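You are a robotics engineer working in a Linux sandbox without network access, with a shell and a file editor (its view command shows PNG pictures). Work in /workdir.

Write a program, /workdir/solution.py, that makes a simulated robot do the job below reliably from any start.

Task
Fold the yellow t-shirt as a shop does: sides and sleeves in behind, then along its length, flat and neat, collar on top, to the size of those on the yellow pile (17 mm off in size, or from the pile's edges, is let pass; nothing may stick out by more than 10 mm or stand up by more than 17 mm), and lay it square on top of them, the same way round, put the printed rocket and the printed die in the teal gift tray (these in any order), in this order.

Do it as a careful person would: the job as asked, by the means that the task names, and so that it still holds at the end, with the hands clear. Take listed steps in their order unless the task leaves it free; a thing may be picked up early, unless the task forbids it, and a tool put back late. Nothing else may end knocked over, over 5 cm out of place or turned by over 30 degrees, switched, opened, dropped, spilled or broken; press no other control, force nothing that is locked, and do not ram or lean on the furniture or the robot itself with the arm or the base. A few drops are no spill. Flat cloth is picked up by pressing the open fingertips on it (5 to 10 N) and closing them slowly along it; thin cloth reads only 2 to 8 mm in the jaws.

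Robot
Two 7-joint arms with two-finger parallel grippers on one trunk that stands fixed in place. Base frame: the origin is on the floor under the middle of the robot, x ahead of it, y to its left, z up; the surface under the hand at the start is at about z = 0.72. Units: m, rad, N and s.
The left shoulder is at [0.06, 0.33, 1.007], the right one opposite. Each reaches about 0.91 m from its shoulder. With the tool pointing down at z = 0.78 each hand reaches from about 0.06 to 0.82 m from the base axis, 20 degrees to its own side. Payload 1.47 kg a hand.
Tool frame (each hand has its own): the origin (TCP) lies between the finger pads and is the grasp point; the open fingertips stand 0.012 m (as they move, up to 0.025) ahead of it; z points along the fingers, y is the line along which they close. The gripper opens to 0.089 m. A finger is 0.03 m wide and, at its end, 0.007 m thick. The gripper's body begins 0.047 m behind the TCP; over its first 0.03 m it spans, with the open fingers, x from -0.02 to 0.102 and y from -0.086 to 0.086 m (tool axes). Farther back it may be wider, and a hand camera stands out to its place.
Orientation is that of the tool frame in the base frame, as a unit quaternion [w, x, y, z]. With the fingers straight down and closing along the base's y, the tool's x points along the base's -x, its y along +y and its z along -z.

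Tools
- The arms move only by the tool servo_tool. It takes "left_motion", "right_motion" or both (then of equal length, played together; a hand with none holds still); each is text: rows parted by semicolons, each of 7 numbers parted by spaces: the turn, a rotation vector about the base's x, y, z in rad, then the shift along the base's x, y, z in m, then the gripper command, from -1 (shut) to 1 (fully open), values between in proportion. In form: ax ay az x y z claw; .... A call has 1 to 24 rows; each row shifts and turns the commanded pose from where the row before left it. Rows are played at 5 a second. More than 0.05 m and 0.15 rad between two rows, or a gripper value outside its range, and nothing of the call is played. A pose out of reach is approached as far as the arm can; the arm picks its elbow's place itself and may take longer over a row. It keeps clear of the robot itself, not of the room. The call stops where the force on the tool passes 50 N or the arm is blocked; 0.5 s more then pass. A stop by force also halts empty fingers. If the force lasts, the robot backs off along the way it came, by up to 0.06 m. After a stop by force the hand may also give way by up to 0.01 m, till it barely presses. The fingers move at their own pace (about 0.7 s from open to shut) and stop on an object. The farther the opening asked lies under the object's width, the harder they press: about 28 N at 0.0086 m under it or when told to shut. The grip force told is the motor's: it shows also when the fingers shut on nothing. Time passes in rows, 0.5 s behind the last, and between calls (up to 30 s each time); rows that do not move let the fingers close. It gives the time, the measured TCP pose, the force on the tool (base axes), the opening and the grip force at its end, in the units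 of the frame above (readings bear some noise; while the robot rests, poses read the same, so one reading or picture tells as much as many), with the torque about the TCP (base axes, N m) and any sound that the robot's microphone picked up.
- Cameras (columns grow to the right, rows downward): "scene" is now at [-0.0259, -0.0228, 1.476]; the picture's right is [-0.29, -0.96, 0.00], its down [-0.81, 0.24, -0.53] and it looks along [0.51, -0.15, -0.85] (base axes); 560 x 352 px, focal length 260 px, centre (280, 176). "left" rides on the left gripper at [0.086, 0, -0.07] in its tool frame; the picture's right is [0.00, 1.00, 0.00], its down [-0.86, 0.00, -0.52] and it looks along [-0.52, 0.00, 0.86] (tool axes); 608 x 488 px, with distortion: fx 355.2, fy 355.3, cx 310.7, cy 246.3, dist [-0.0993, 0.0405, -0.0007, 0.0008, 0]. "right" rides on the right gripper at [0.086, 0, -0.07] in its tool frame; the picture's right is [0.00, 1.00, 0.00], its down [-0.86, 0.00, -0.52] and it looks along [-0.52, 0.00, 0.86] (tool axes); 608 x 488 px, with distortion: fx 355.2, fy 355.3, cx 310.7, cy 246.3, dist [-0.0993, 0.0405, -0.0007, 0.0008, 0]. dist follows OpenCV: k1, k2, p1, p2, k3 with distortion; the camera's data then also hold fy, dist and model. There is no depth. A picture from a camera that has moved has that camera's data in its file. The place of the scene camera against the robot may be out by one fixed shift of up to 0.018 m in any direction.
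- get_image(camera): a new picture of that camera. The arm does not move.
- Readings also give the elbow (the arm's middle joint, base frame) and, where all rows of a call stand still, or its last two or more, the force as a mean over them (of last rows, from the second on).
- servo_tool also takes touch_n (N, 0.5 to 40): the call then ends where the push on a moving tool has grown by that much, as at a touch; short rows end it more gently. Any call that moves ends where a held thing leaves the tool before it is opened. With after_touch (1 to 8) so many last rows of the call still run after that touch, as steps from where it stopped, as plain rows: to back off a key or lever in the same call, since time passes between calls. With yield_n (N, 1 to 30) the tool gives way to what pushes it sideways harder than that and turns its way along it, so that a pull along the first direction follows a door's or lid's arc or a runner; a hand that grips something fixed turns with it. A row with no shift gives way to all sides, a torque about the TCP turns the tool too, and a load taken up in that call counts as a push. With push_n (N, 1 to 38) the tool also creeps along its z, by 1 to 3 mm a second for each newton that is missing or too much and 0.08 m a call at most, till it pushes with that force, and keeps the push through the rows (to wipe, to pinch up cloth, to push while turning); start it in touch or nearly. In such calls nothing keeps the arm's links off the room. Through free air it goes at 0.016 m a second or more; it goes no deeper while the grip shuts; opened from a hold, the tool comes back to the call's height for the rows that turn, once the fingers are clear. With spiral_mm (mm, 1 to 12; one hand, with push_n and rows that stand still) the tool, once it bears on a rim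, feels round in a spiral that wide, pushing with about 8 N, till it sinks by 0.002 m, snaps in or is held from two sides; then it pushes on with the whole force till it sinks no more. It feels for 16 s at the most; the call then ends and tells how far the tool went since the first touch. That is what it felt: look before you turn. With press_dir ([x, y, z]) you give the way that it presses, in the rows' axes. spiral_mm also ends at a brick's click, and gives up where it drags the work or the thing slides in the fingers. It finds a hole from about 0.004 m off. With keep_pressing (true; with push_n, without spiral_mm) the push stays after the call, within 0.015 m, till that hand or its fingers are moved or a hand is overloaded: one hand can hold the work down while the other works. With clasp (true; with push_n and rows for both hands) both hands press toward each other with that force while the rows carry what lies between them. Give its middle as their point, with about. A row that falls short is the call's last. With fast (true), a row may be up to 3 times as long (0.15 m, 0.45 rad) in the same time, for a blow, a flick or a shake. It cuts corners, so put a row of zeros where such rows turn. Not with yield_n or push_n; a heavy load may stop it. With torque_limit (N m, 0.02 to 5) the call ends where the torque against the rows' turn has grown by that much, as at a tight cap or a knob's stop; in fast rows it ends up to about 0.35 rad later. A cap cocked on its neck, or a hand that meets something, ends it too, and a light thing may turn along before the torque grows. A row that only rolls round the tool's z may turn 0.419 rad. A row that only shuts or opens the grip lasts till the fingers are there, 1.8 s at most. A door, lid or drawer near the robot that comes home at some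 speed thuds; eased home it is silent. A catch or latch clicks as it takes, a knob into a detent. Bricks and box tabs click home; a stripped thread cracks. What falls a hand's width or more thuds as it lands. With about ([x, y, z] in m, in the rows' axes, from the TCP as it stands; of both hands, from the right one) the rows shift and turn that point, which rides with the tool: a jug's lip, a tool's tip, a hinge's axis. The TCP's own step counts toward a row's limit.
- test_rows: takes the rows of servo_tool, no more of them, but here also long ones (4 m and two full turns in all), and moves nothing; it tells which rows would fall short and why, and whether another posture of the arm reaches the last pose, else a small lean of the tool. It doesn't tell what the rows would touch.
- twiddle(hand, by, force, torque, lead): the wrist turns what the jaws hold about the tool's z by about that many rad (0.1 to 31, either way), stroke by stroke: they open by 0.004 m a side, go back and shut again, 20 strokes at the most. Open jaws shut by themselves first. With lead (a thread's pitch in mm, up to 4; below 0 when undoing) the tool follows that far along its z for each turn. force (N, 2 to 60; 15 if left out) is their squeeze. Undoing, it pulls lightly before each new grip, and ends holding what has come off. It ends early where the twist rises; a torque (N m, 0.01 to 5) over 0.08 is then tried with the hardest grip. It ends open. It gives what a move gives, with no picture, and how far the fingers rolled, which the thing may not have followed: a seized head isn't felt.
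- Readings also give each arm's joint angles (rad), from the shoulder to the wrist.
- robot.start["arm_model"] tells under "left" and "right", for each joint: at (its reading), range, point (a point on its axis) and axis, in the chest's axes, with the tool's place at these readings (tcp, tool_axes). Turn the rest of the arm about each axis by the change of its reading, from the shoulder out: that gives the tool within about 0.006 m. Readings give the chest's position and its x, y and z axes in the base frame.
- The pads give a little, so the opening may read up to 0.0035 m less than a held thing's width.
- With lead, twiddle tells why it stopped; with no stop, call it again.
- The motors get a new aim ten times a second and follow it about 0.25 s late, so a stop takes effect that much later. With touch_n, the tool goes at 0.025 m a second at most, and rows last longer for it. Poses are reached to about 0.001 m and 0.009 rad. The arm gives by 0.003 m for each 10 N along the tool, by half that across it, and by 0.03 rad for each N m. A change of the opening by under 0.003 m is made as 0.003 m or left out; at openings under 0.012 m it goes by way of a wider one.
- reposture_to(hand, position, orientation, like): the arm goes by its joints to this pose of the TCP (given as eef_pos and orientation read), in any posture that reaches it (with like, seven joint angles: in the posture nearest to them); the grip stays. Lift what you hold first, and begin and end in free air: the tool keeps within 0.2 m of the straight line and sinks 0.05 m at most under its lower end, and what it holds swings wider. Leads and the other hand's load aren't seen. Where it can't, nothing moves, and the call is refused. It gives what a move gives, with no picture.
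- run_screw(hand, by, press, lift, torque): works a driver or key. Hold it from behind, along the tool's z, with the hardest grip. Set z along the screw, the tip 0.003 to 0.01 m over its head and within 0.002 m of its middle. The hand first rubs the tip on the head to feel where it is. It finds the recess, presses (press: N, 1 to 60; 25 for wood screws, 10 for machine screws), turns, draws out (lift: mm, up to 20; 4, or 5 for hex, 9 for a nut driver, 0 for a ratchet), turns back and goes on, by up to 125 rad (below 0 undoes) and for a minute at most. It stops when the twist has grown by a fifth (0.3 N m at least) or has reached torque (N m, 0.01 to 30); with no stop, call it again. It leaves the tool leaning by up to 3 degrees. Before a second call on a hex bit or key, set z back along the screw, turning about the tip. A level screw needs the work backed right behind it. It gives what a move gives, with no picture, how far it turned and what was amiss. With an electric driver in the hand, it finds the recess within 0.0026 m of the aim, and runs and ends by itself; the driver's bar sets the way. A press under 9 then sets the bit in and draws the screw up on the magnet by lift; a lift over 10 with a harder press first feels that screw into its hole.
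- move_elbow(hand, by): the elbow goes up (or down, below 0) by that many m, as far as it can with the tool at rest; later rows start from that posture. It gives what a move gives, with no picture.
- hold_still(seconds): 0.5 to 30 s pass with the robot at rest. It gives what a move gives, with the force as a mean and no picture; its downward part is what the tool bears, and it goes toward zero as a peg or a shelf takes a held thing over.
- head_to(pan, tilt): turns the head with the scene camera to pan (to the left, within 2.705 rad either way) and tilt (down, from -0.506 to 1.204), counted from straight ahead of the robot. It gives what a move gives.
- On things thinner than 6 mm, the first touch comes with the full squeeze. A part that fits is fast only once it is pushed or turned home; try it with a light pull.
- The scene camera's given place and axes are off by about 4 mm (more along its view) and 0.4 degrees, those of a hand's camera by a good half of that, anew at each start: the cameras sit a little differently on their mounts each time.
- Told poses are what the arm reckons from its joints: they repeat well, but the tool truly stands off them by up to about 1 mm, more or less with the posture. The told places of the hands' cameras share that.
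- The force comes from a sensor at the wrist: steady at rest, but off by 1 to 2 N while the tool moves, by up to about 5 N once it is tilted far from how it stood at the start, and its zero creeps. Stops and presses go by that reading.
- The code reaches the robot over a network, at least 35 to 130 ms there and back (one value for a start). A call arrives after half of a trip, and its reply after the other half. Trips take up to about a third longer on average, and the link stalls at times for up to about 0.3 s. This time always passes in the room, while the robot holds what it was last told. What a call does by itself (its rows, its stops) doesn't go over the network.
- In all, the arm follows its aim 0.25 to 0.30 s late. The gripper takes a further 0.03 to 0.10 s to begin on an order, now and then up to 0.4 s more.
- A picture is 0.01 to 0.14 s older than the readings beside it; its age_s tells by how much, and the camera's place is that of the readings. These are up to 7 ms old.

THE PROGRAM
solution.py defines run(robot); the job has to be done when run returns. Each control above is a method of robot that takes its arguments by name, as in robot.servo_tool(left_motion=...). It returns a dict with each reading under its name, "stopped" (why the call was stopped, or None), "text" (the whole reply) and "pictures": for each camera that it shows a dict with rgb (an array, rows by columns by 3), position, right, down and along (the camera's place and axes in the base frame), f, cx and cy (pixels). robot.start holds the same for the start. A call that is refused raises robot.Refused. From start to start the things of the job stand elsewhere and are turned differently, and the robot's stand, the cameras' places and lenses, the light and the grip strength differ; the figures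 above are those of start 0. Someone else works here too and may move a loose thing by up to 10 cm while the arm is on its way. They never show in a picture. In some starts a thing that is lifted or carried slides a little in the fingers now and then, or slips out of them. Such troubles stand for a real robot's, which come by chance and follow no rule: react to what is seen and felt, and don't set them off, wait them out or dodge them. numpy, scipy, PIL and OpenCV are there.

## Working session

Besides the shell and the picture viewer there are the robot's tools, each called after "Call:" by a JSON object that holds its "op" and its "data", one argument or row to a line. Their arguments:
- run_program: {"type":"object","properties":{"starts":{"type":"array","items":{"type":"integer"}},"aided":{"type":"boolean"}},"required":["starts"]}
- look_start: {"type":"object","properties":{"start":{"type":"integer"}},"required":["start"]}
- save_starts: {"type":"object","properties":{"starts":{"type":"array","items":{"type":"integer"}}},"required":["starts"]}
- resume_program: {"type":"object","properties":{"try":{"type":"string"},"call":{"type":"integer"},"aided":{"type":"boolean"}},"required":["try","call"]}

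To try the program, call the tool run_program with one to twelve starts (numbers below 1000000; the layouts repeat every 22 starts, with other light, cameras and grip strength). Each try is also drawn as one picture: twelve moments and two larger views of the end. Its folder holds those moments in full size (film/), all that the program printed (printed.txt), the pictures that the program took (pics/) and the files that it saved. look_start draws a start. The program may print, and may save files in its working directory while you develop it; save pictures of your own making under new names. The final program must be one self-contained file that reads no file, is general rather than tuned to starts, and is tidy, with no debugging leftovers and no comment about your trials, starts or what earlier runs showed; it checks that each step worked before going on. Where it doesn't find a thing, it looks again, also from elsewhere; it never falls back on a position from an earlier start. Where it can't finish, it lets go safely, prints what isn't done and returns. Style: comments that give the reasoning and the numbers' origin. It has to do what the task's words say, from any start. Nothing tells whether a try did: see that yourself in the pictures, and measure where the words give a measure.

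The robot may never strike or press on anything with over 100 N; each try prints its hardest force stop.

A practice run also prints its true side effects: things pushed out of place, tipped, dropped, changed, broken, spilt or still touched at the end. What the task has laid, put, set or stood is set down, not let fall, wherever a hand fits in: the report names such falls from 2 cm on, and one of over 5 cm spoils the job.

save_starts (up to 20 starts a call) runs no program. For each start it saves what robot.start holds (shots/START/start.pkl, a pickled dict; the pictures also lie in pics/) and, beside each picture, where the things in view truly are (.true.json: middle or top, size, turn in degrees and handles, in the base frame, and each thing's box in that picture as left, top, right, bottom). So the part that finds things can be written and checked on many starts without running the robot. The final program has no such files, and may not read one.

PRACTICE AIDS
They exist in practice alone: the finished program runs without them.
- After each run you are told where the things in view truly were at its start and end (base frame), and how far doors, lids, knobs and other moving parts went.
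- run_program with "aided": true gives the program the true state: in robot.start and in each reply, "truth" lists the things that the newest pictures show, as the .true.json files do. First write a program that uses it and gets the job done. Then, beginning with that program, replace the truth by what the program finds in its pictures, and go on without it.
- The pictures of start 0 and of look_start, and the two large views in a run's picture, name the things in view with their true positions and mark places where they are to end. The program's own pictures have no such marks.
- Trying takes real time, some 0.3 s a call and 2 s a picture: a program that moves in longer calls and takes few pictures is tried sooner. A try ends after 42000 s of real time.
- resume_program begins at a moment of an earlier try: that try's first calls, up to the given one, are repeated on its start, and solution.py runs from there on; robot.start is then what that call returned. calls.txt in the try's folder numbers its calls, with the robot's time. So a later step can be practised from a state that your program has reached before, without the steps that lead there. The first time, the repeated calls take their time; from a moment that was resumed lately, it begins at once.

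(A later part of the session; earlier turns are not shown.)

View /workdir/tmp/a.png

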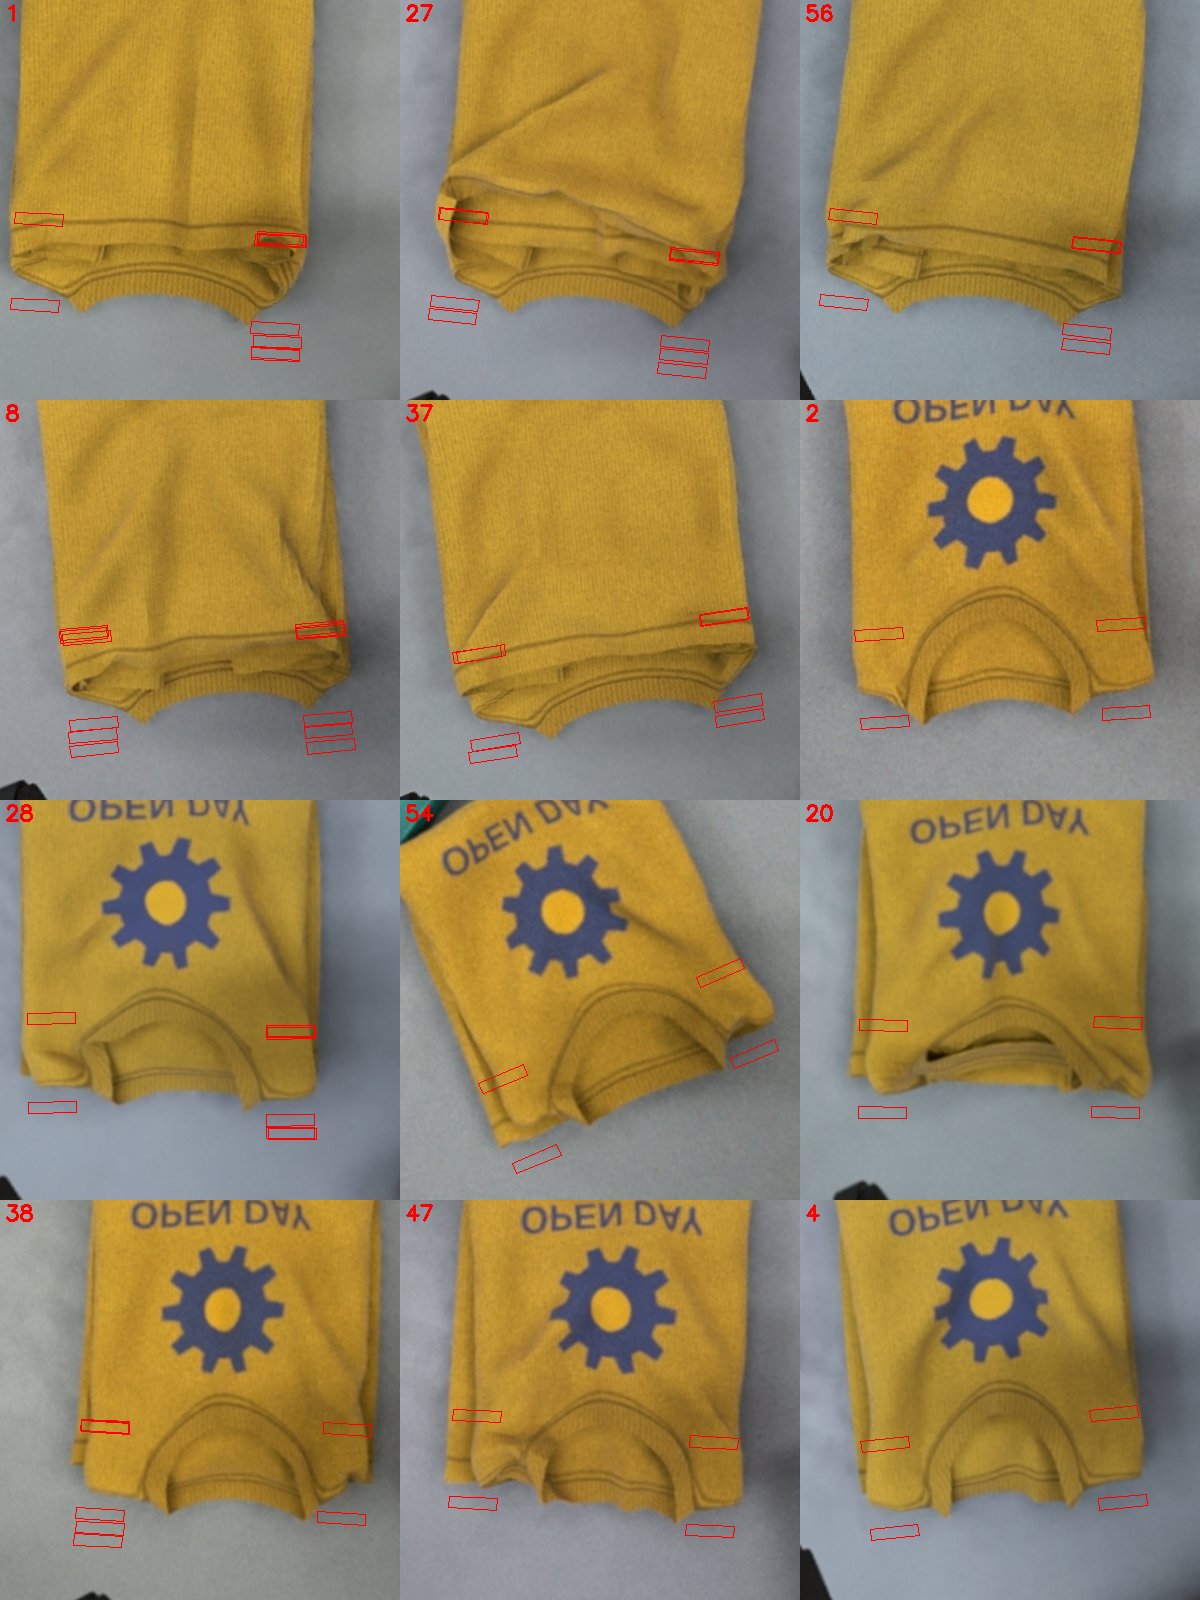

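```bash
cd /workdir && ls -la src tmp | head -100 && wc -l src/*.py
```

```text
src:
total 96
drwxr-xr-x 2 agent agent  4096 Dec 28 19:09 .
drwxr-xr-x 9 agent agent  4096 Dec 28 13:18 ..
-rw-r--r-- 1 agent agent 12779 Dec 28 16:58 a_rig.py
-rw-r--r-- 1 agent agent 11749 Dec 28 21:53 b_vision.py
-rw-r--r-- 1 agent agent 44696 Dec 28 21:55 c_steps.py
-rw-r--r-- 1 agent agent  2111 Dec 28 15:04 dry.py
-rw-r--r-- 1 agent agent  2422 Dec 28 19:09 exp.py
-rw-r--r-- 1 agent agent  3061 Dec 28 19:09 harness.py
-rw-r--r-- 1 agent agent   124 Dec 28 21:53 var.py

tmp:
total 16420
drwxr-xr-x 2 agent agent    4096 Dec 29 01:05 .
drwxr-xr-x 9 agent agent    4096 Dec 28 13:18 ..
-rw-r--r-- 1 agent agent 2444700 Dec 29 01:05 a.png
-rw-r--r-- 1 agent agent  564535 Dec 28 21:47 b.png
-rw-r--r-- 1 agent agent    1238 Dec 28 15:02 bench.py
-rw-r--r-- 1 agent agent     976 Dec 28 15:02 bench2.py
-rw-r--r-- 1 agent agent   32698 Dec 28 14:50 c_steps_r011.py
-rw-r--r-- 1 agent agent   40127 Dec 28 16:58 c_steps_r013.py
-rw-r--r-- 1 agent agent   41192 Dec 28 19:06 c_steps_r014.py
-rw-r--r-- 1 agent agent   44696 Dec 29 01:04 c_steps_r017.py
-rw-r--r-- 1 agent agent     467 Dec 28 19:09 callno.py
-rw-r--r-- 1 agent agent     635 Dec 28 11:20 cat.py
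-rw-r--r-- 1 agent agent     650 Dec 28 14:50 edge_test.py
-rw-r--r-- 1 agent agent     944 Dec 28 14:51 edge_view.py
-rw-r--r-- 1 agent agent    1888 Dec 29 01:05 fing.py
-rw-r--r-- 1 agent agent     828 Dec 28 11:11 geo.py
-rw-r--r-- 1 agent agent    2830 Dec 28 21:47 hm.py
-rw-r--r-- 1 agent agent     613 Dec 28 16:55 m.py
-rw-r--r-- 1 agent agent 2541892 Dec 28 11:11 m0.png
-rw-r--r-- 1 agent agent 1187033 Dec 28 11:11 m18.png
-rw-r--r-- 1 agent agent 2594323 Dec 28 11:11 m9.png
-rw-r--r-- 1 agent agent    3923 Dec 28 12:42 main.py
-rw-r--r-- 1 agent agent    7466 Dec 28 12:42 main_r007.py
-rw-r--r-- 1 agent agent     672 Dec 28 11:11 mont.py
-rw-r--r-- 1 agent agent     582 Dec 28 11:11 mont2.py
-rw-r--r-- 1 agent agent 1694090 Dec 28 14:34 o.png
-rw-r--r-- 1 agent agent 1383588 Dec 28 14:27 o2.png
-rw-r--r-- 1 agent agent    1391 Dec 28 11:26 outl.py
-rw-r--r-- 1 agent agent    1745 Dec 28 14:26 ov.py
-rw-r--r-- 1 agent agent    1074 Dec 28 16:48 pf.py
-rw-r--r-- 1 agent agent    1036 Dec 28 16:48 pin.py
-rw-r--r-- 1 agent agent    4113 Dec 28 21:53 plan_test.py
-rw-r--r-- 1 agent agent   54137 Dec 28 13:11 sol_r009.py
-rw-r--r-- 1 agent agent 4064657 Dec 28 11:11 t.png
-rw-r--r-- 1 agent agent    1533 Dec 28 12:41 tab.py
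-rw-r--r-- 1 agent agent    1057 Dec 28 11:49 tv.py
-rw-r--r-- 1 agent agent    2714 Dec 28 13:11 x10.py
  292 src/a_rig.py
  229 src/b_vision.py
  829 src/c_steps.py
   40 src/dry.py
   46 src/exp.py
   51 src/harness.py
    1 src/var.py
 1488 total
```

```bash
cd /workdir && cat src/a_rig.py
```

```text
"""Fold the yellow t-shirt, lay it on the yellow pile, put the rocket and the die in the tray.

Limp cloth stays flat only while two hands keep an edge of it taut, so every fold is two-handed:
  1. The shirt lies face up. Both hands lift it by one side's fold line and lay it down on its
     face, across the robot's front: that turns it over and makes the first side fold at once.
  2. The other side and its sleeve are turned over the back.
  3. The inner end is turned over onto the outer end.
  4. Only one arm reaches the pile, so that arm draws it nearer. Both hands lay the shirt on it,
     and the pile is pushed back to where it stood.
  5. The rocket and the die are set in the tray.

All places are given as if the pile stood on the robot's right; Rig mirrors them when it doesn't.
The OUTER hand is the one on the pile's side. Heights count from the table top. Units: m, rad, N.
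"""
import cv2
import numpy as np
from scipy.spatial.transform import Rotation

PI = np.pi
INNER, OUTER = 'inner', 'outer'
HANDS = (INNER, OUTER)

# From the robot's description.
TABLE_Z = 0.72
OPEN = 0.089
SHOULDER = {INNER: np.array([0.06, 0.33]), OUTER: np.array([0.06, -0.33])}
SHOULDER_HEIGHT = 1.007 - TABLE_Z
TIP_NARROW, TIP_WIDE = 0.024, 0.012     # fingertips ahead of the TCP, jaws narrow and wide open
CAMERA_ON_TOOL = (0.086, 0.0, -0.07)
TOOL_DOWN = Rotation.from_quat([0, 1, 0, 0])
# From arm_model: the wrist lies 0.271 behind the fingertips and 0.076 aside, and upper arm and
# forearm add up to 0.648. The arm is kept a little short of stretched, and not tightly folded.
WRIST_BEHIND, WRIST_ASIDE = 0.271, 0.076
WRIST_FARTHEST, WRIST_NEAREST = 0.633, 0.21


class Trouble(Exception):
    """A step didn't work."""


class OutOfReach(Trouble):
    """An arm fell short of a pose."""


def vec(*values):
    return np.array(values, float)


def unit(angle):
    return vec(np.cos(angle), np.sin(angle))


def azimuth(v):
    return float(np.arctan2(v[1], v[0]))


def wrap(angle):
    return (angle + PI) % (2 * PI) - PI


def left_of(v):
    return vec(-v[1], v[0])


def norm(v):
    return float(np.linalg.norm(v))


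# ------------------------------------------------------------------------------------ poses
# A pose is [x, y, height, yaw, lean x, lean y, gap] of the fingertips. At yaw 0 the hand's camera
# is on the robot's side; the lean is the angle by which the fingers point off the vertical.

def pose(xy, height, yaw, lean=(0, 0), gap=0.0):
    return vec(xy[0], xy[1], height, yaw, lean[0], lean[1], gap)


def shifted(q, by=(0, 0), up=0.0, height=None, turn=0.0, lean=None, gap=None):
    return pose(q[:2] + by, q[2] + up if height is None else height, q[3] + turn,
                q[4:6] if lean is None else lean, q[6] if gap is None else gap)


def rotation_of(q):
    return Rotation.from_rotvec([q[5], -q[4], 0]) * Rotation.from_rotvec([0, 0, q[3]]) * TOOL_DOWN


def tcp_of(q):
    return vec(q[0], q[1], q[2] + TABLE_Z) - TIP_NARROW * rotation_of(q).apply([0, 0, 1])


def yaw_for(hand, xy, camera_azimuth):
    """The yaw that puts the camera that way, on the branch that the last joint can reach.

    That joint is at its stop when the camera is under the forearm. The forearm comes in a little
    from the outside (0.45 rad, by the start's joint angles), as the elbow stands out.
    """
    middle = azimuth(xy - SHOULDER[hand]) + (PI - 0.45) * (1 if hand == INNER else -1)
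    return middle + wrap(camera_azimuth - PI - middle)


def wrist_distance(hand, q):
    tool = rotation_of(q).apply([0, 0, 1])
    arm = vec(*(q[:2] - SHOULDER[hand]), q[2] - SHOULDER_HEIGHT) - WRIST_BEHIND * tool
    aside = vec(arm[0], arm[1], 0)
    aside -= tool * (aside @ tool)
    return norm(arm - WRIST_ASIDE * aside / norm(aside))


def within_reach(hand, q, way=None):
    """The pose, leaning just enough (along `way`, else from the shoulder) for the arm to get there."""
    outward = unit(azimuth(q[:2] - SHOULDER[hand]))
    way = outward if way is None else way * np.sign(way @ outward)
    for _ in range(42):
        distance = wrist_distance(hand, q)
        if WRIST_NEAREST <= distance <= WRIST_FARTHEST:
            break
        q = shifted(q, lean=q[4:6] + way * (0.02 if distance > WRIST_FARTHEST else -0.02))
    return q


def camera_pose(hand, xy, height, heading=0.0, tilt=0.35):
    """The pose that holds the camera over xy. Tilted 0.35, the part of its picture that is clear
    of the fingers lies evenly about the vertical."""
    q = pose(xy, 0, yaw_for(hand, xy, heading), tilt * unit(heading), OPEN)
    q[:3] = vec(xy[0], xy[1], height) - rotation_of(q).apply(CAMERA_ON_TOOL - vec(0, 0, TIP_NARROW))
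    return q


class Rig:
    """The robot, seen in the mirrored frame and moved by poses."""

    def __init__(self, robot):
        self.robot, self.reading = robot, robot.start
        self.aim = {}
        self.set_mirror(1)

    def set_mirror(self, mirror):
        self.mirror = vec(1, mirror, 1)
        self.side = dict(zip(HANDS, ('left', 'right')[::mirror]))
        for hand in HANDS:
            self.aim[hand] = self.measured(hand, min(OPEN, self.read(hand, 'opening')))

    def read(self, hand, name):
        return self.reading[f'{self.side[hand]}_{name}']

    def measured(self, hand, gap=0.0):
        w, *axis = self.read(hand, 'orientation')
        rotation = Rotation.from_quat([*(vec(*axis) * self.mirror * self.mirror[1]), w])
        tool = rotation.apply([0, 0, 1])
        tips = vec(*self.read(hand, 'eef_pos')) * self.mirror + TIP_NARROW * tool
        lean = unit(azimuth(tool)) * np.arctan2(norm(tool[:2]), -tool[2])
        yaw = (Rotation.from_rotvec([-lean[1], lean[0], 0]) * rotation * TOOL_DOWN.inv()).as_rotvec()[2]
        # The last joint tells how many whole turns belong to the yaw.
        rolled = (self.read(hand, 'joint angles')[6] + PI) * (1 if hand == INNER else -1)
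        about = azimuth(tips[:2] - SHOULDER[hand]) + rolled
        return pose(tips, tips[2] - TABLE_Z, about + wrap(yaw - about), lean, gap)

    def aim_at_measured(self, *hands):
        for hand in hands:
            self.aim[hand] = self.measured(hand, self.aim[hand][6])
            # A pressing hand is held above its aim: by arm and pads, 0.5 mm for each newton.
            self.aim[hand][2] -= 0.0005 * max(0.0, self.read(hand, 'contact_force')[2])

    def holds(self, hand, least=0.001):
        """Empty jaws shut to nothing; the thinnest pinch of cloth reads 2 mm."""
        return self.read(hand, 'opening') > least

    def _rows(self, paths):
        rows = {}
        for hand, path in paths.items():
            lines = []
            for a, b in zip([self.aim[hand]] + path, path):
                turn = (rotation_of(b) * rotation_of(a).inv()).as_rotvec() * self.mirror * self.mirror[1]
                shift = (tcp_of(b) - tcp_of(a)) * self.mirror
                lines.append(' '.join(f'{v:.5f}' for v in (*turn, *shift, 2 * b[6] / OPEN - 1)))
            rows[f'{self.side[hand]}_motion'] = '; '.join(lines)
        return rows

    def _fill_in(self, paths, step, rows):
        """Cuts the way to each next pose into rows short enough for servo_tool (0.05 m, 0.15 rad)."""
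        filled = {hand: [] for hand in paths}
        at = {hand: self.aim[hand] for hand in paths}
        for poses in zip(*paths.values()):
            count = rows
            for hand, q in zip(paths, poses):
                count = max(count, norm(tcp_of(q) - tcp_of(at[hand])) / step, norm((q - at[hand])[3:6]) / 0.13)
            count = int(np.ceil(count - 1e-6))
            for hand, q in zip(paths, poses):
                filled[hand] += [at[hand] + (q - at[hand]) * i / count for i in range(1, count + 1)]
                at[hand] = q
        return filled

    def reaches(self, paths):
        """Whether the arms get through these poses, clear of each other."""
        try:
            return 'fall short' not in self.robot.test_rows(**self._rows(paths))['text']
        except self.robot.Refused:
            return False

    def move(self, paths, step=0.045, rows=1, **options):
        """Takes each hand through its pose or list of poses. With touch_n, tells whether it touched."""
        paths = {hand: path if isinstance(path, list) else [path] for hand, path in paths.items()}
        left, setbacks = self._fill_in(paths, step, rows), 0
        while any(left.values()):
            part = {hand: path[:24] for hand, path in left.items()}
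            self.reading = self.robot.servo_tool(**self._rows(part), **options)
            self.aim.update({hand: path[-1] for hand, path in part.items()})
            stopped = self.reading['stopped'] or ''
            size = 2 if 'push_n' in options else 3      # a pushing hand finds its own height
            off = max(norm((self.measured(hand) - self.aim[hand])[:size]) for hand in part)
            if stopped or off > 0.008 or 'push_n' in options:
                self.aim_at_measured(*part)
            if 'as much as was asked' in stopped:
                return True
            if stopped and 'left the tool' not in stopped:
                raise Trouble(stopped)
            if not stopped and (off <= 0.008 or ('push_n' in options and off <= 0.02)):
                left = {hand: path[24:] for hand, path in left.items()}
                if 'push_n' in options:
                    left = {hand: [shifted(q, height=self.aim[hand][2]) for q in path]
                            for hand, path in left.items()}
                continue
            # The call ended early: go on from the row after the one where the hands are.
            setbacks += 1
            if setbacks > 4:
                raise OutOfReach('an arm cannot get where it is needed')
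            gaps = sum(np.linalg.norm((np.array(path) - self.aim[hand])[:, :6] * [1, 1, 1, .2, .2, .2], axis=1)
                       for hand, path in part.items())
            onward = int(np.argmin(gaps)) + setbacks
            left = self._fill_in({hand: path[min(onward, len(path) - 1):] for hand, path in left.items()}, step, 1)
        return False

    def picture(self, hand):
        shot = dict(self.robot.get_image(camera=self.side[hand])['pictures'][self.side[hand]])
        for name in ('position', 'right', 'down', 'along'):
            shot[name] = vec(*shot[name]) * self.mirror
        return shot

    def rise(self, *hands, to=0.13):
        low = {hand: within_reach(hand, shifted(self.aim[hand], height=to))
               for hand in hands if self.aim[hand][2] < to - 0.01}
        if low:
            self.move(low)

    def untwist(self, hand):
        """Left to itself, the shoulder winds its first and third joints against each other till one
        is at its stop. Where it has begun to, the elbow is put back in line with the hand."""
        joints, q = vec(*self.read(hand, 'joint angles')), self.measured(hand)
        sign = -1 if hand == INNER else 1
        ahead = azimuth(q[:2] - SHOULDER[hand])
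        twist = joints[0] - sign * ahead
        if abs(twist) > 1.0:
            like = [sign * ahead, joints[1] * np.cos(twist), 0, joints[3], 0, joints[5], sign * (ahead - q[3]) - PI]
            self.rise(hand, to=0.2)
            try:
                self.reading = self.robot.reposture_to(
                    hand=self.side[hand], position=list(self.read(hand, 'eef_pos')),
                    orientation=list(self.read(hand, 'orientation')), like=[float(angle) for angle in like])
            except self.robot.Refused:
                pass
            self.aim_at_measured(hand)

    def travel(self, goals, tries=2):
        """Goes to the goals over everything on the table; the tallest thing there is 0.08 high."""
        self.rise(*goals)
        paths = {}
        for hand, goal in goals.items():
            goal = shifted(goal, height=max(goal[2], 0.13))
            paths[hand] = [within_reach(hand, self.aim[hand] + (goal - self.aim[hand]) * part)
                           for part in (0.5, 1.0)]
        try:
            self.move(paths)
        except OutOfReach:
            if tries == 1:
                raise
            for hand in goals:
                self.untwist(hand)
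            self.travel(goals, tries - 1)
        self.aim_at_measured(*goals)

    def parked(self, hand):
        xy = SHOULDER[hand] + vec(0.40, 0.0)
        return pose(xy, 0.22, yaw_for(hand, xy, 0.0), gap=self.aim[hand][6])

    def look(self, xy, height, hand=OUTER, heading=0.0, tilt=0.35):
        """A picture from above xy, with the other hand out of the way."""
        other = INNER if hand == OUTER else OUTER
        self.travel({hand: camera_pose(hand, xy, height, heading, tilt), other: self.parked(other)})
        shot = self.picture(hand)
        self.untwist(other)
        self.untwist(hand)
        return shot
```

```bash
cd /workdir && cat src/b_vision.py; cat src/harness.py; cat src/var.py; cat mk.sh
```

```text
# ----------------------------------------------------------------------------------- seeing

def camera_matrix(shot):
    return np.array([[shot['f'], 0, shot['cx']], [0, shot.get('fy', shot['f']), shot['cy']], [0, 0, 1]], float)


def to_table(shot, pixels, height):
    """Where the rays of these pixels meet the level plane at that height."""
    rays = cv2.undistortPoints(np.asarray(pixels, float).reshape(-1, 1, 2), camera_matrix(shot),
                               vec(*shot['dist']))[:, 0]
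    rays = rays[:, :1] * shot['right'] + rays[:, 1:] * shot['down'] + shot['along']
    drop = TABLE_Z + height - shot['position'][2]
    return shot['position'][:2] + rays[:, :2] * drop / np.minimum(rays[:, 2:], -1e-3)


def to_pixels(shot, xy, height):
    """The pixels of points at that height; those far outside the lens's field land at -1."""
    offset = np.concatenate([xy, np.full_like(xy[..., :1], TABLE_Z + height)], -1) - shot['position']
    depth = np.maximum(offset @ shot['along'], 1e-3)
    x, y = offset @ shot['right'] / depth, offset @ shot['down'] / depth
    k1, k2, p1, p2, k3 = shot['dist']
    r2 = np.minimum(x * x + y * y, 2.0)
    radial = 1 + k1 * r2 + k2 * r2 ** 2 + k3 * r2 ** 3
    x, y = (x * radial + 2 * p1 * x * y + p2 * (r2 + 2 * x * x),
            y * radial + p1 * (r2 + 2 * y * y) + 2 * p2 * x * y)
    matrix = camera_matrix(shot)
    pixels = np.stack([matrix[0, 0] * x + matrix[0, 2], matrix[1, 1] * y + matrix[1, 2]], -1)
    return np.where(r2[..., None] < 2.0, pixels, -1).astype(np.float32)


def colours(shot):
    """Masks by colour. The grey table gives the white balance; ratios make them blind to shade."""
    if 'colours' not in shot:
        rgb = cv2.GaussianBlur(shot['rgb'].astype(np.float32), (0, 0), 0.8) + 3
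        greyish = (rgb.min(2) > 0.65 * rgb.max(2)) & (rgb.min(2) > 45)
        if greyish.mean() > 0.03:
            grey = np.median(rgb[greyish], axis=0)
            rgb *= grey.mean() / grey
        r, g, b = np.moveaxis(rgb, 2, 0)
        # The shirts have blue/green near 0.27 and wood near 0.5. Halfway to grey, 0.6, is where
        # a blurred edge truly lies, so the wider test counts next to the narrow one.
        warm = (g > 0.6 * r) & (g < 1.05 * r) & (r > 35)
        sure = cv2.morphologyEx((warm & (b < 0.42 * g)).astype(np.uint8), cv2.MORPH_OPEN, np.ones((3, 3)))
        masks = {'yellow': warm & (b < 0.6 * g) & (cv2.dilate(sure, np.ones((7, 7))) > 0),
                 'print': (b > 0.95 * r) & (b > 1.08 * g),
                 'rocket': (r > 1.9 * g) & (r > 1.9 * b) & (r > 25),
                 'die': (b > 1.6 * r) & (b > 1.35 * g) & (b > 25),
                 'tray': (g > 1.6 * r) & (b > 1.35 * r) & (b < 1.2 * g) & (g > 20),
                 'grey': rgb.min(2) > 0.75 * rgb.max(2)}
        shot['colours'] = {name: mask.astype(np.uint8) for name, mask in masks.items()}
    return shot['colours']


def contours_of(mask, least=20):
    found = cv2.findContours(mask, cv2.RETR_EXTERNAL, cv2.CHAIN_APPROX_NONE)[0]
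    return [contour[:, 0] for contour in found if len(contour) >= least]


def clear_of_fingers(shot):
    """The part of a hand camera's picture in which the wide open fingers never stand."""
    rows, columns = shot['rgb'].shape[:2]
    finger = vec((.20, .59), (.32, .59), (.35, .74), (.27, 1), (0, 1), (0, .87), (.11, .79))
    fingers = [(corners * (columns, rows)).astype(np.int32) for corners in (finger, (1.02, 0) + finger * (-1, 1))]
    return cv2.fillPoly(np.ones((rows, columns), np.uint8), fingers, 0)


def area_of(outline):
    return cv2.contourArea(outline.astype(np.float32))


def depth_inside(outline, xy):
    """How far the point lies inside the outline; below 0 outside."""
    return cv2.pointPolygonTest(outline.astype(np.float32), (float(xy[0]), float(xy[1])), True)


def yellow_outline(shot, near, height):
    """The outline, on the table, of the yellow thing at that place."""
    outlines = [to_table(shot, contour, height) for contour in contours_of(colours(shot)['yellow'], 150)]
    best = max(outlines, key=lambda outline: depth_inside(outline, near), default=None)
    if best is None or depth_inside(best, near) < -0.08:
        raise Trouble('no yellow cloth is seen where it should lie')
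    return best


def yellow_share(shot, middle, way, length, width):
    """How much of this patch of the table shows yellow."""
    steps = np.linspace(-0.5, 0.5, 7)
    points = middle + steps[:, None, None] * way * length + steps[None, :, None] * left_of(way) * width
    yellow = colours(shot)['yellow'].astype(np.float32)
    return float(cv2.remap(yellow, to_pixels(shot, points, 0.002), None, cv2.INTER_LINEAR).mean())


def yellow_map(shots, height, cell=0.002):
    """The outlines of all that is yellow within the arms' reach, put together from several pictures."""
    corner = vec(0.12, -0.9)
    grid = np.stack(np.meshgrid(np.arange(corner[0], 1.02, cell), np.arange(corner[1], 0.9, cell)), -1)
    votes = np.zeros(grid.shape[:2], np.float32)
    for shot in shots:
        pixels = to_pixels(shot, grid, height)
        seen = cv2.remap(clear_of_fingers(shot), pixels, None, cv2.INTER_NEAREST)
        yellow = cv2.remap(colours(shot)['yellow'].astype(np.float32), pixels, None, cv2.INTER_LINEAR)
        # The steeper a view, the less the height of a thing shifts its outline.
        slant = np.linalg.norm(grid - shot['position'][:2], axis=-1)
        votes += seen * (yellow - 0.5) * np.exp(-(slant / 0.2) ** 2)
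    mask = cv2.morphologyEx((votes > 0).astype(np.uint8), cv2.MORPH_OPEN, np.ones((3, 3)))
    return [corner + contour * cell for contour in contours_of(mask, 100)]


def near_edge(shots, limit):
    """The x of the table's near edge: the farthest step in brightness, short of `limit`, that runs
    all across. The table's own shading changes by under 3 % in 8 mm; its edge by 25 % or more."""
    x, y = np.arange(0.14, limit, 0.002), np.arange(-0.35, 0.351, 0.01)
    edges = []
    for slant in (-0.03, 0, 0.03):
        grid = np.stack(np.broadcast_arrays(x[None] + slant * y[:, None], y[:, None]), -1)
        lanes = []
        for shot in shots:
            pixels = to_pixels(shot, grid, 0)
            seen = cv2.remap(clear_of_fingers(shot), pixels, None, cv2.INTER_NEAREST) > 0
            light = np.log(cv2.remap(shot['rgb'].astype(np.float32), pixels, None, cv2.INTER_LINEAR) + 8)
            lanes.append(np.where(seen[:, 4:] & seen[:, :-4], abs(light[:, 4:] - light[:, :-4]).mean(2), np.nan))
        lanes = np.ma.masked_invalid(np.concatenate(lanes))
        edges += list(x[2:-2][(lanes.count(0) > 25) & (np.ma.median(lanes, 0).filled(0) > 0.15)])
    return float(max(edges, default=limit))


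def span(outline, way, at, half=0.005):
    """How far the outline goes back and forth along `way`, in the lane `at` to the left of it."""
    lane = outline[abs(outline @ left_of(way) - at) <= half] @ way
    if len(lane) < 2:
        raise Trouble('the cloth has not the shape that it should have')
    return float(lane.min()), float(lane.max())


def box_of(outline, way):
    """The least rectangle round the outline: middle, the axis nearest `way`, length, width."""
    angle = np.radians(cv2.minAreaRect((outline * 1000).astype(np.float32))[2])
    axis = max((unit(angle + i * PI / 2) for i in range(4)), key=lambda axis: axis @ way)
    s, t = outline @ axis, outline @ left_of(axis)
    middle = axis * (s.min() + s.max()) / 2 + left_of(axis) * (t.min() + t.max()) / 2
    return middle, axis, float(np.ptp(s)), float(np.ptp(t))


def shift_onto(points, outline, guess):
    """The shift that lays the points on the outline, and how far off they stay on average."""
    for _ in range(30):
        gaps = outline[None] - (points + guess)[:, None]
        nearest = gaps[np.arange(len(points)), np.linalg.norm(gaps, axis=2).argmin(1)]
        guess = guess + 1.5 * nearest.mean(0)
    return guess, float(np.linalg.norm(nearest, axis=1).mean())


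def rectangle(middle, axis, length, width):
    corners = [middle + axis * length * i / 2 + left_of(axis) * width * j / 2
               for i, j in ((1, 1), (-1, 1), (-1, -1), (1, -1), (1, 1))]
    return np.concatenate([np.linspace(a, b, 20, endpoint=False) for a, b in zip(corners, corners[1:])])


class FlatShirt:
    """The spread shirt. `axis` is its middle line, away from the robot, at `middle` to the left."""

    def __init__(self, outline):
        def lopsidedness(angle):
            axis = unit(angle)
            s, t = outline @ axis, outline @ left_of(axis)
            mirrored = np.stack([s, 2 * centre @ left_of(axis) - t], 1)[::4]
            gaps = np.linalg.norm(mirrored[:, None] - np.stack([s, t], 1)[None], axis=2)
            return float(gaps.min(1).mean())

        moments = cv2.moments((outline * 1000).astype(np.float32))
        centre = vec(moments['m10'], moments['m01']) / moments['m00'] / 1000
        angle = min(np.radians(np.arange(-45, 46, 3)), key=lopsidedness)
        angle = min(angle + np.radians(np.arange(-2, 2.1, 0.25)), key=lopsidedness)
        self.outline, self.centre, self.lopsided = outline, centre, lopsidedness(angle)
        self.axis = unit(angle)
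        self.inward = left_of(self.axis)
        self.middle = centre @ self.inward
        # The sleeves, where the shirt is widest, are nearer to the collar than to the hem.
        sleeve = outline[np.argmax(abs(outline @ self.inward - self.middle))]
        self.collar_far = bool((sleeve - centre) @ self.axis > 0)


class Pile:
    """A folded shirt or a pile of them from above; `collar` points from its fold to its collar."""

    def __init__(self, middle, collar, length=0.0, width=0.0, mark=None):
        self.middle, self.collar, self.length, self.width, self.mark = middle, collar, length, width, mark


def print_of(shot, outline, height):
    """The middle of the print on a folded shirt."""
    inside = np.zeros_like(colours(shot)['print'])
    cv2.fillPoly(inside, [np.round(to_pixels(shot, outline, height)).astype(np.int32)], 1)
    rows, columns = np.nonzero(cv2.erode(inside, np.ones((9, 9))) & colours(shot)['print'])
    if len(rows) < 100:
        raise Trouble('no print is seen on top of the pile')
    return to_table(shot, np.stack([columns, rows], 1), height + 0.005).mean(0)


# Height, and least and greatest area as seen from above, with room for slanting views.
THINGS = {'rocket': (0.062, 0.0003, 0.004), 'die': (0.028, 0.0004, 0.003), 'tray': (0.03, 0.008, 0.035)}


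def sightings(shot, name):
    """The outlines of what has that thing's colour and size and stands on the grey table."""
    height, least, greatest = THINGS[name]
    masks = colours(shot)
    mask = cv2.morphologyEx(masks[name], cv2.MORPH_CLOSE, np.ones((3, 3)))
    clear = cv2.erode(clear_of_fingers(shot), np.ones((5, 5)), borderValue=0)
    found = []
    for contour in contours_of(mask):
        outline = to_table(shot, contour, height / 2)
        filled = cv2.fillPoly(np.zeros_like(mask), [cv2.convexHull(contour)], 1)
        ring = cv2.dilate(filled, np.ones((15, 15))) - cv2.dilate(filled, np.ones((7, 7)))
        x, y = outline.mean(0)
        if (least < area_of(cv2.convexHull(outline.astype(np.float32))) < greatest and 0.15 < x < 1.0
                and abs(y) < 0.7 and clear[contour[:, 1], contour[:, 0]].mean() > 0.8
                and max(masks['grey'][ring > 0].mean(), masks['tray'][ring > 0].mean()) > 0.45):
            found.append(outline)
    return found


def best_sighting(shots, name):
    """The thing as seen from most nearly above it, or None."""
    seen = [(norm(outline.mean(0) - shot['position'][:2]), outline)
            for shot in shots for outline in sightings(shot, name)]
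    return min(seen, key=lambda pair: pair[0])[1] if seen else None


# ======================= debug harness (not part of the final program)
import os as _os, sys as _sys, json as _json, time as _time, traceback as _tb
np.set_printoptions(precision=3, suppress=True, linewidth=170)
START = int(_os.getcwd().split('start')[-1].split('_')[0]) if 'start' in _os.getcwd() else 0
_log = open('log.txt', 'w'); _t0 = _time.time(); _n = [0]
def say(*a): print(*a, file=_log, flush=True)
def _where():
    names = [f.name for f in _tb.extract_stack() if f.filename.endswith('solution.py') and not f.name.startswith(('_', '<')) and f.name not in ('run', 'move', 'picture', 'servo_tool', 'get_image', 'do_job', 'test_rows', 'attempt')]
    return '.'.join(names)
class _Spy:
    def __init__(s, r): s.r = r; s.start = r.start; s.Refused = r.Refused; s.rig = None
    def __getattr__(s, k): return getattr(s.r, k)
    def servo_tool(s, **k):
        L = s.r.servo_tool(**k)
        extra = [l[:260] for l in L['text'].split('\n') if not l.startswith(('t:', 'left_', 'right_', 'chest', 'head pan', 'left joints', 'right joints', 'truth'))]
        line = '%5.1f %4.0f %s n=%d' % (L['t'], _time.time() - _t0, _where(), len(next(v for v in k.values()).split(';')))
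        if s.rig:
            old = s.rig.reading; s.rig.reading = L
            for h in HANDS:
                if s.rig.side[h] + '_motion' in k:
                    line += '\n      %s %s F=%s o=%s q=%s T=%s' % (h[0], s.rig.measured(h)[:6], s.rig.read(h, 'contact_force'), s.rig.read(h, 'opening'), ' '.join('%.1f' % v for v in s.rig.read(h, 'joint angles')), s.rig.read(h, 'torque'))
            s.rig.reading = old
        say(line, *(['\n   TEXT', extra] if extra else []))
        return L
    def reposture_to(s, **k):
        try: L = s.r.reposture_to(**k)
        except s.Refused as e: say('REPOSTURE refused', _where(), e); raise
        say('%5.1f REPOSTURE' % L['t'], _where(), k['hand'], np.array(k['like']), '->', L[k['hand'] + '_joint angles'], L['stopped']); return L
    def test_rows(s, **k):
        r = s.r.test_rows(**k); say('TEST', _where(), r['text'][:230].replace('\n', ' ')); return r
    def get_image(s, **k):
        r = s.r.get_image(**k); p = r['pictures'][k['camera']]; _n[0] += 1
        name = 'p%02d_%s' % (_n[0], _where().replace('.look', '').replace('.', '-'))
        cv2.imwrite(name + '.png', p['rgb'][:, :, ::-1])
        d = {a: np.asarray(v).tolist() for a, v in p.items() if a != 'rgb'}; d['truth'] = r.get('truth')
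        d['mirror'] = float(s.rig.mirror[1]) if s.rig else 1
        _json.dump(d, open(name + '.json', 'w'))
        say('PIC', name, *[(t['name'][:8], t.get('centre'), t.get('yaw'), t.get('top_z')) for t in r.get('truth') or [] if 't-shirt' in t['name']])
        return r
_init = Rig.__init__
def _rig_init(self, robot):
    _init(self, robot); robot.rig = self
Rig.__init__ = _rig_init
def _head(self):
    p = self.robot.r.get_image(camera='scene')['pictures']['scene']; _n[0] += 1
    cv2.imwrite('p%02d_head.png' % _n[0], p['rgb'][:, :, ::-1])
Rig.head = _head
_run = run
def run(robot):
    _run(_Spy(robot))
P.update([dict(), dict(slack2=.014, shift2=0., t4=.08, t4b=.12), dict(shift2=.012, d3n=.04, sweep4=.022)][START // 22 % 3])
#!/bin/bash
cd /workdir; cat src/a_rig.py src/b_vision.py src/c_steps.py src/harness.py src/var.py ${1:+src/$1.py} > solution.py; python3 -m pyflakes solution.py 2>/dev/null || python3 -m py_compile solution.py
```

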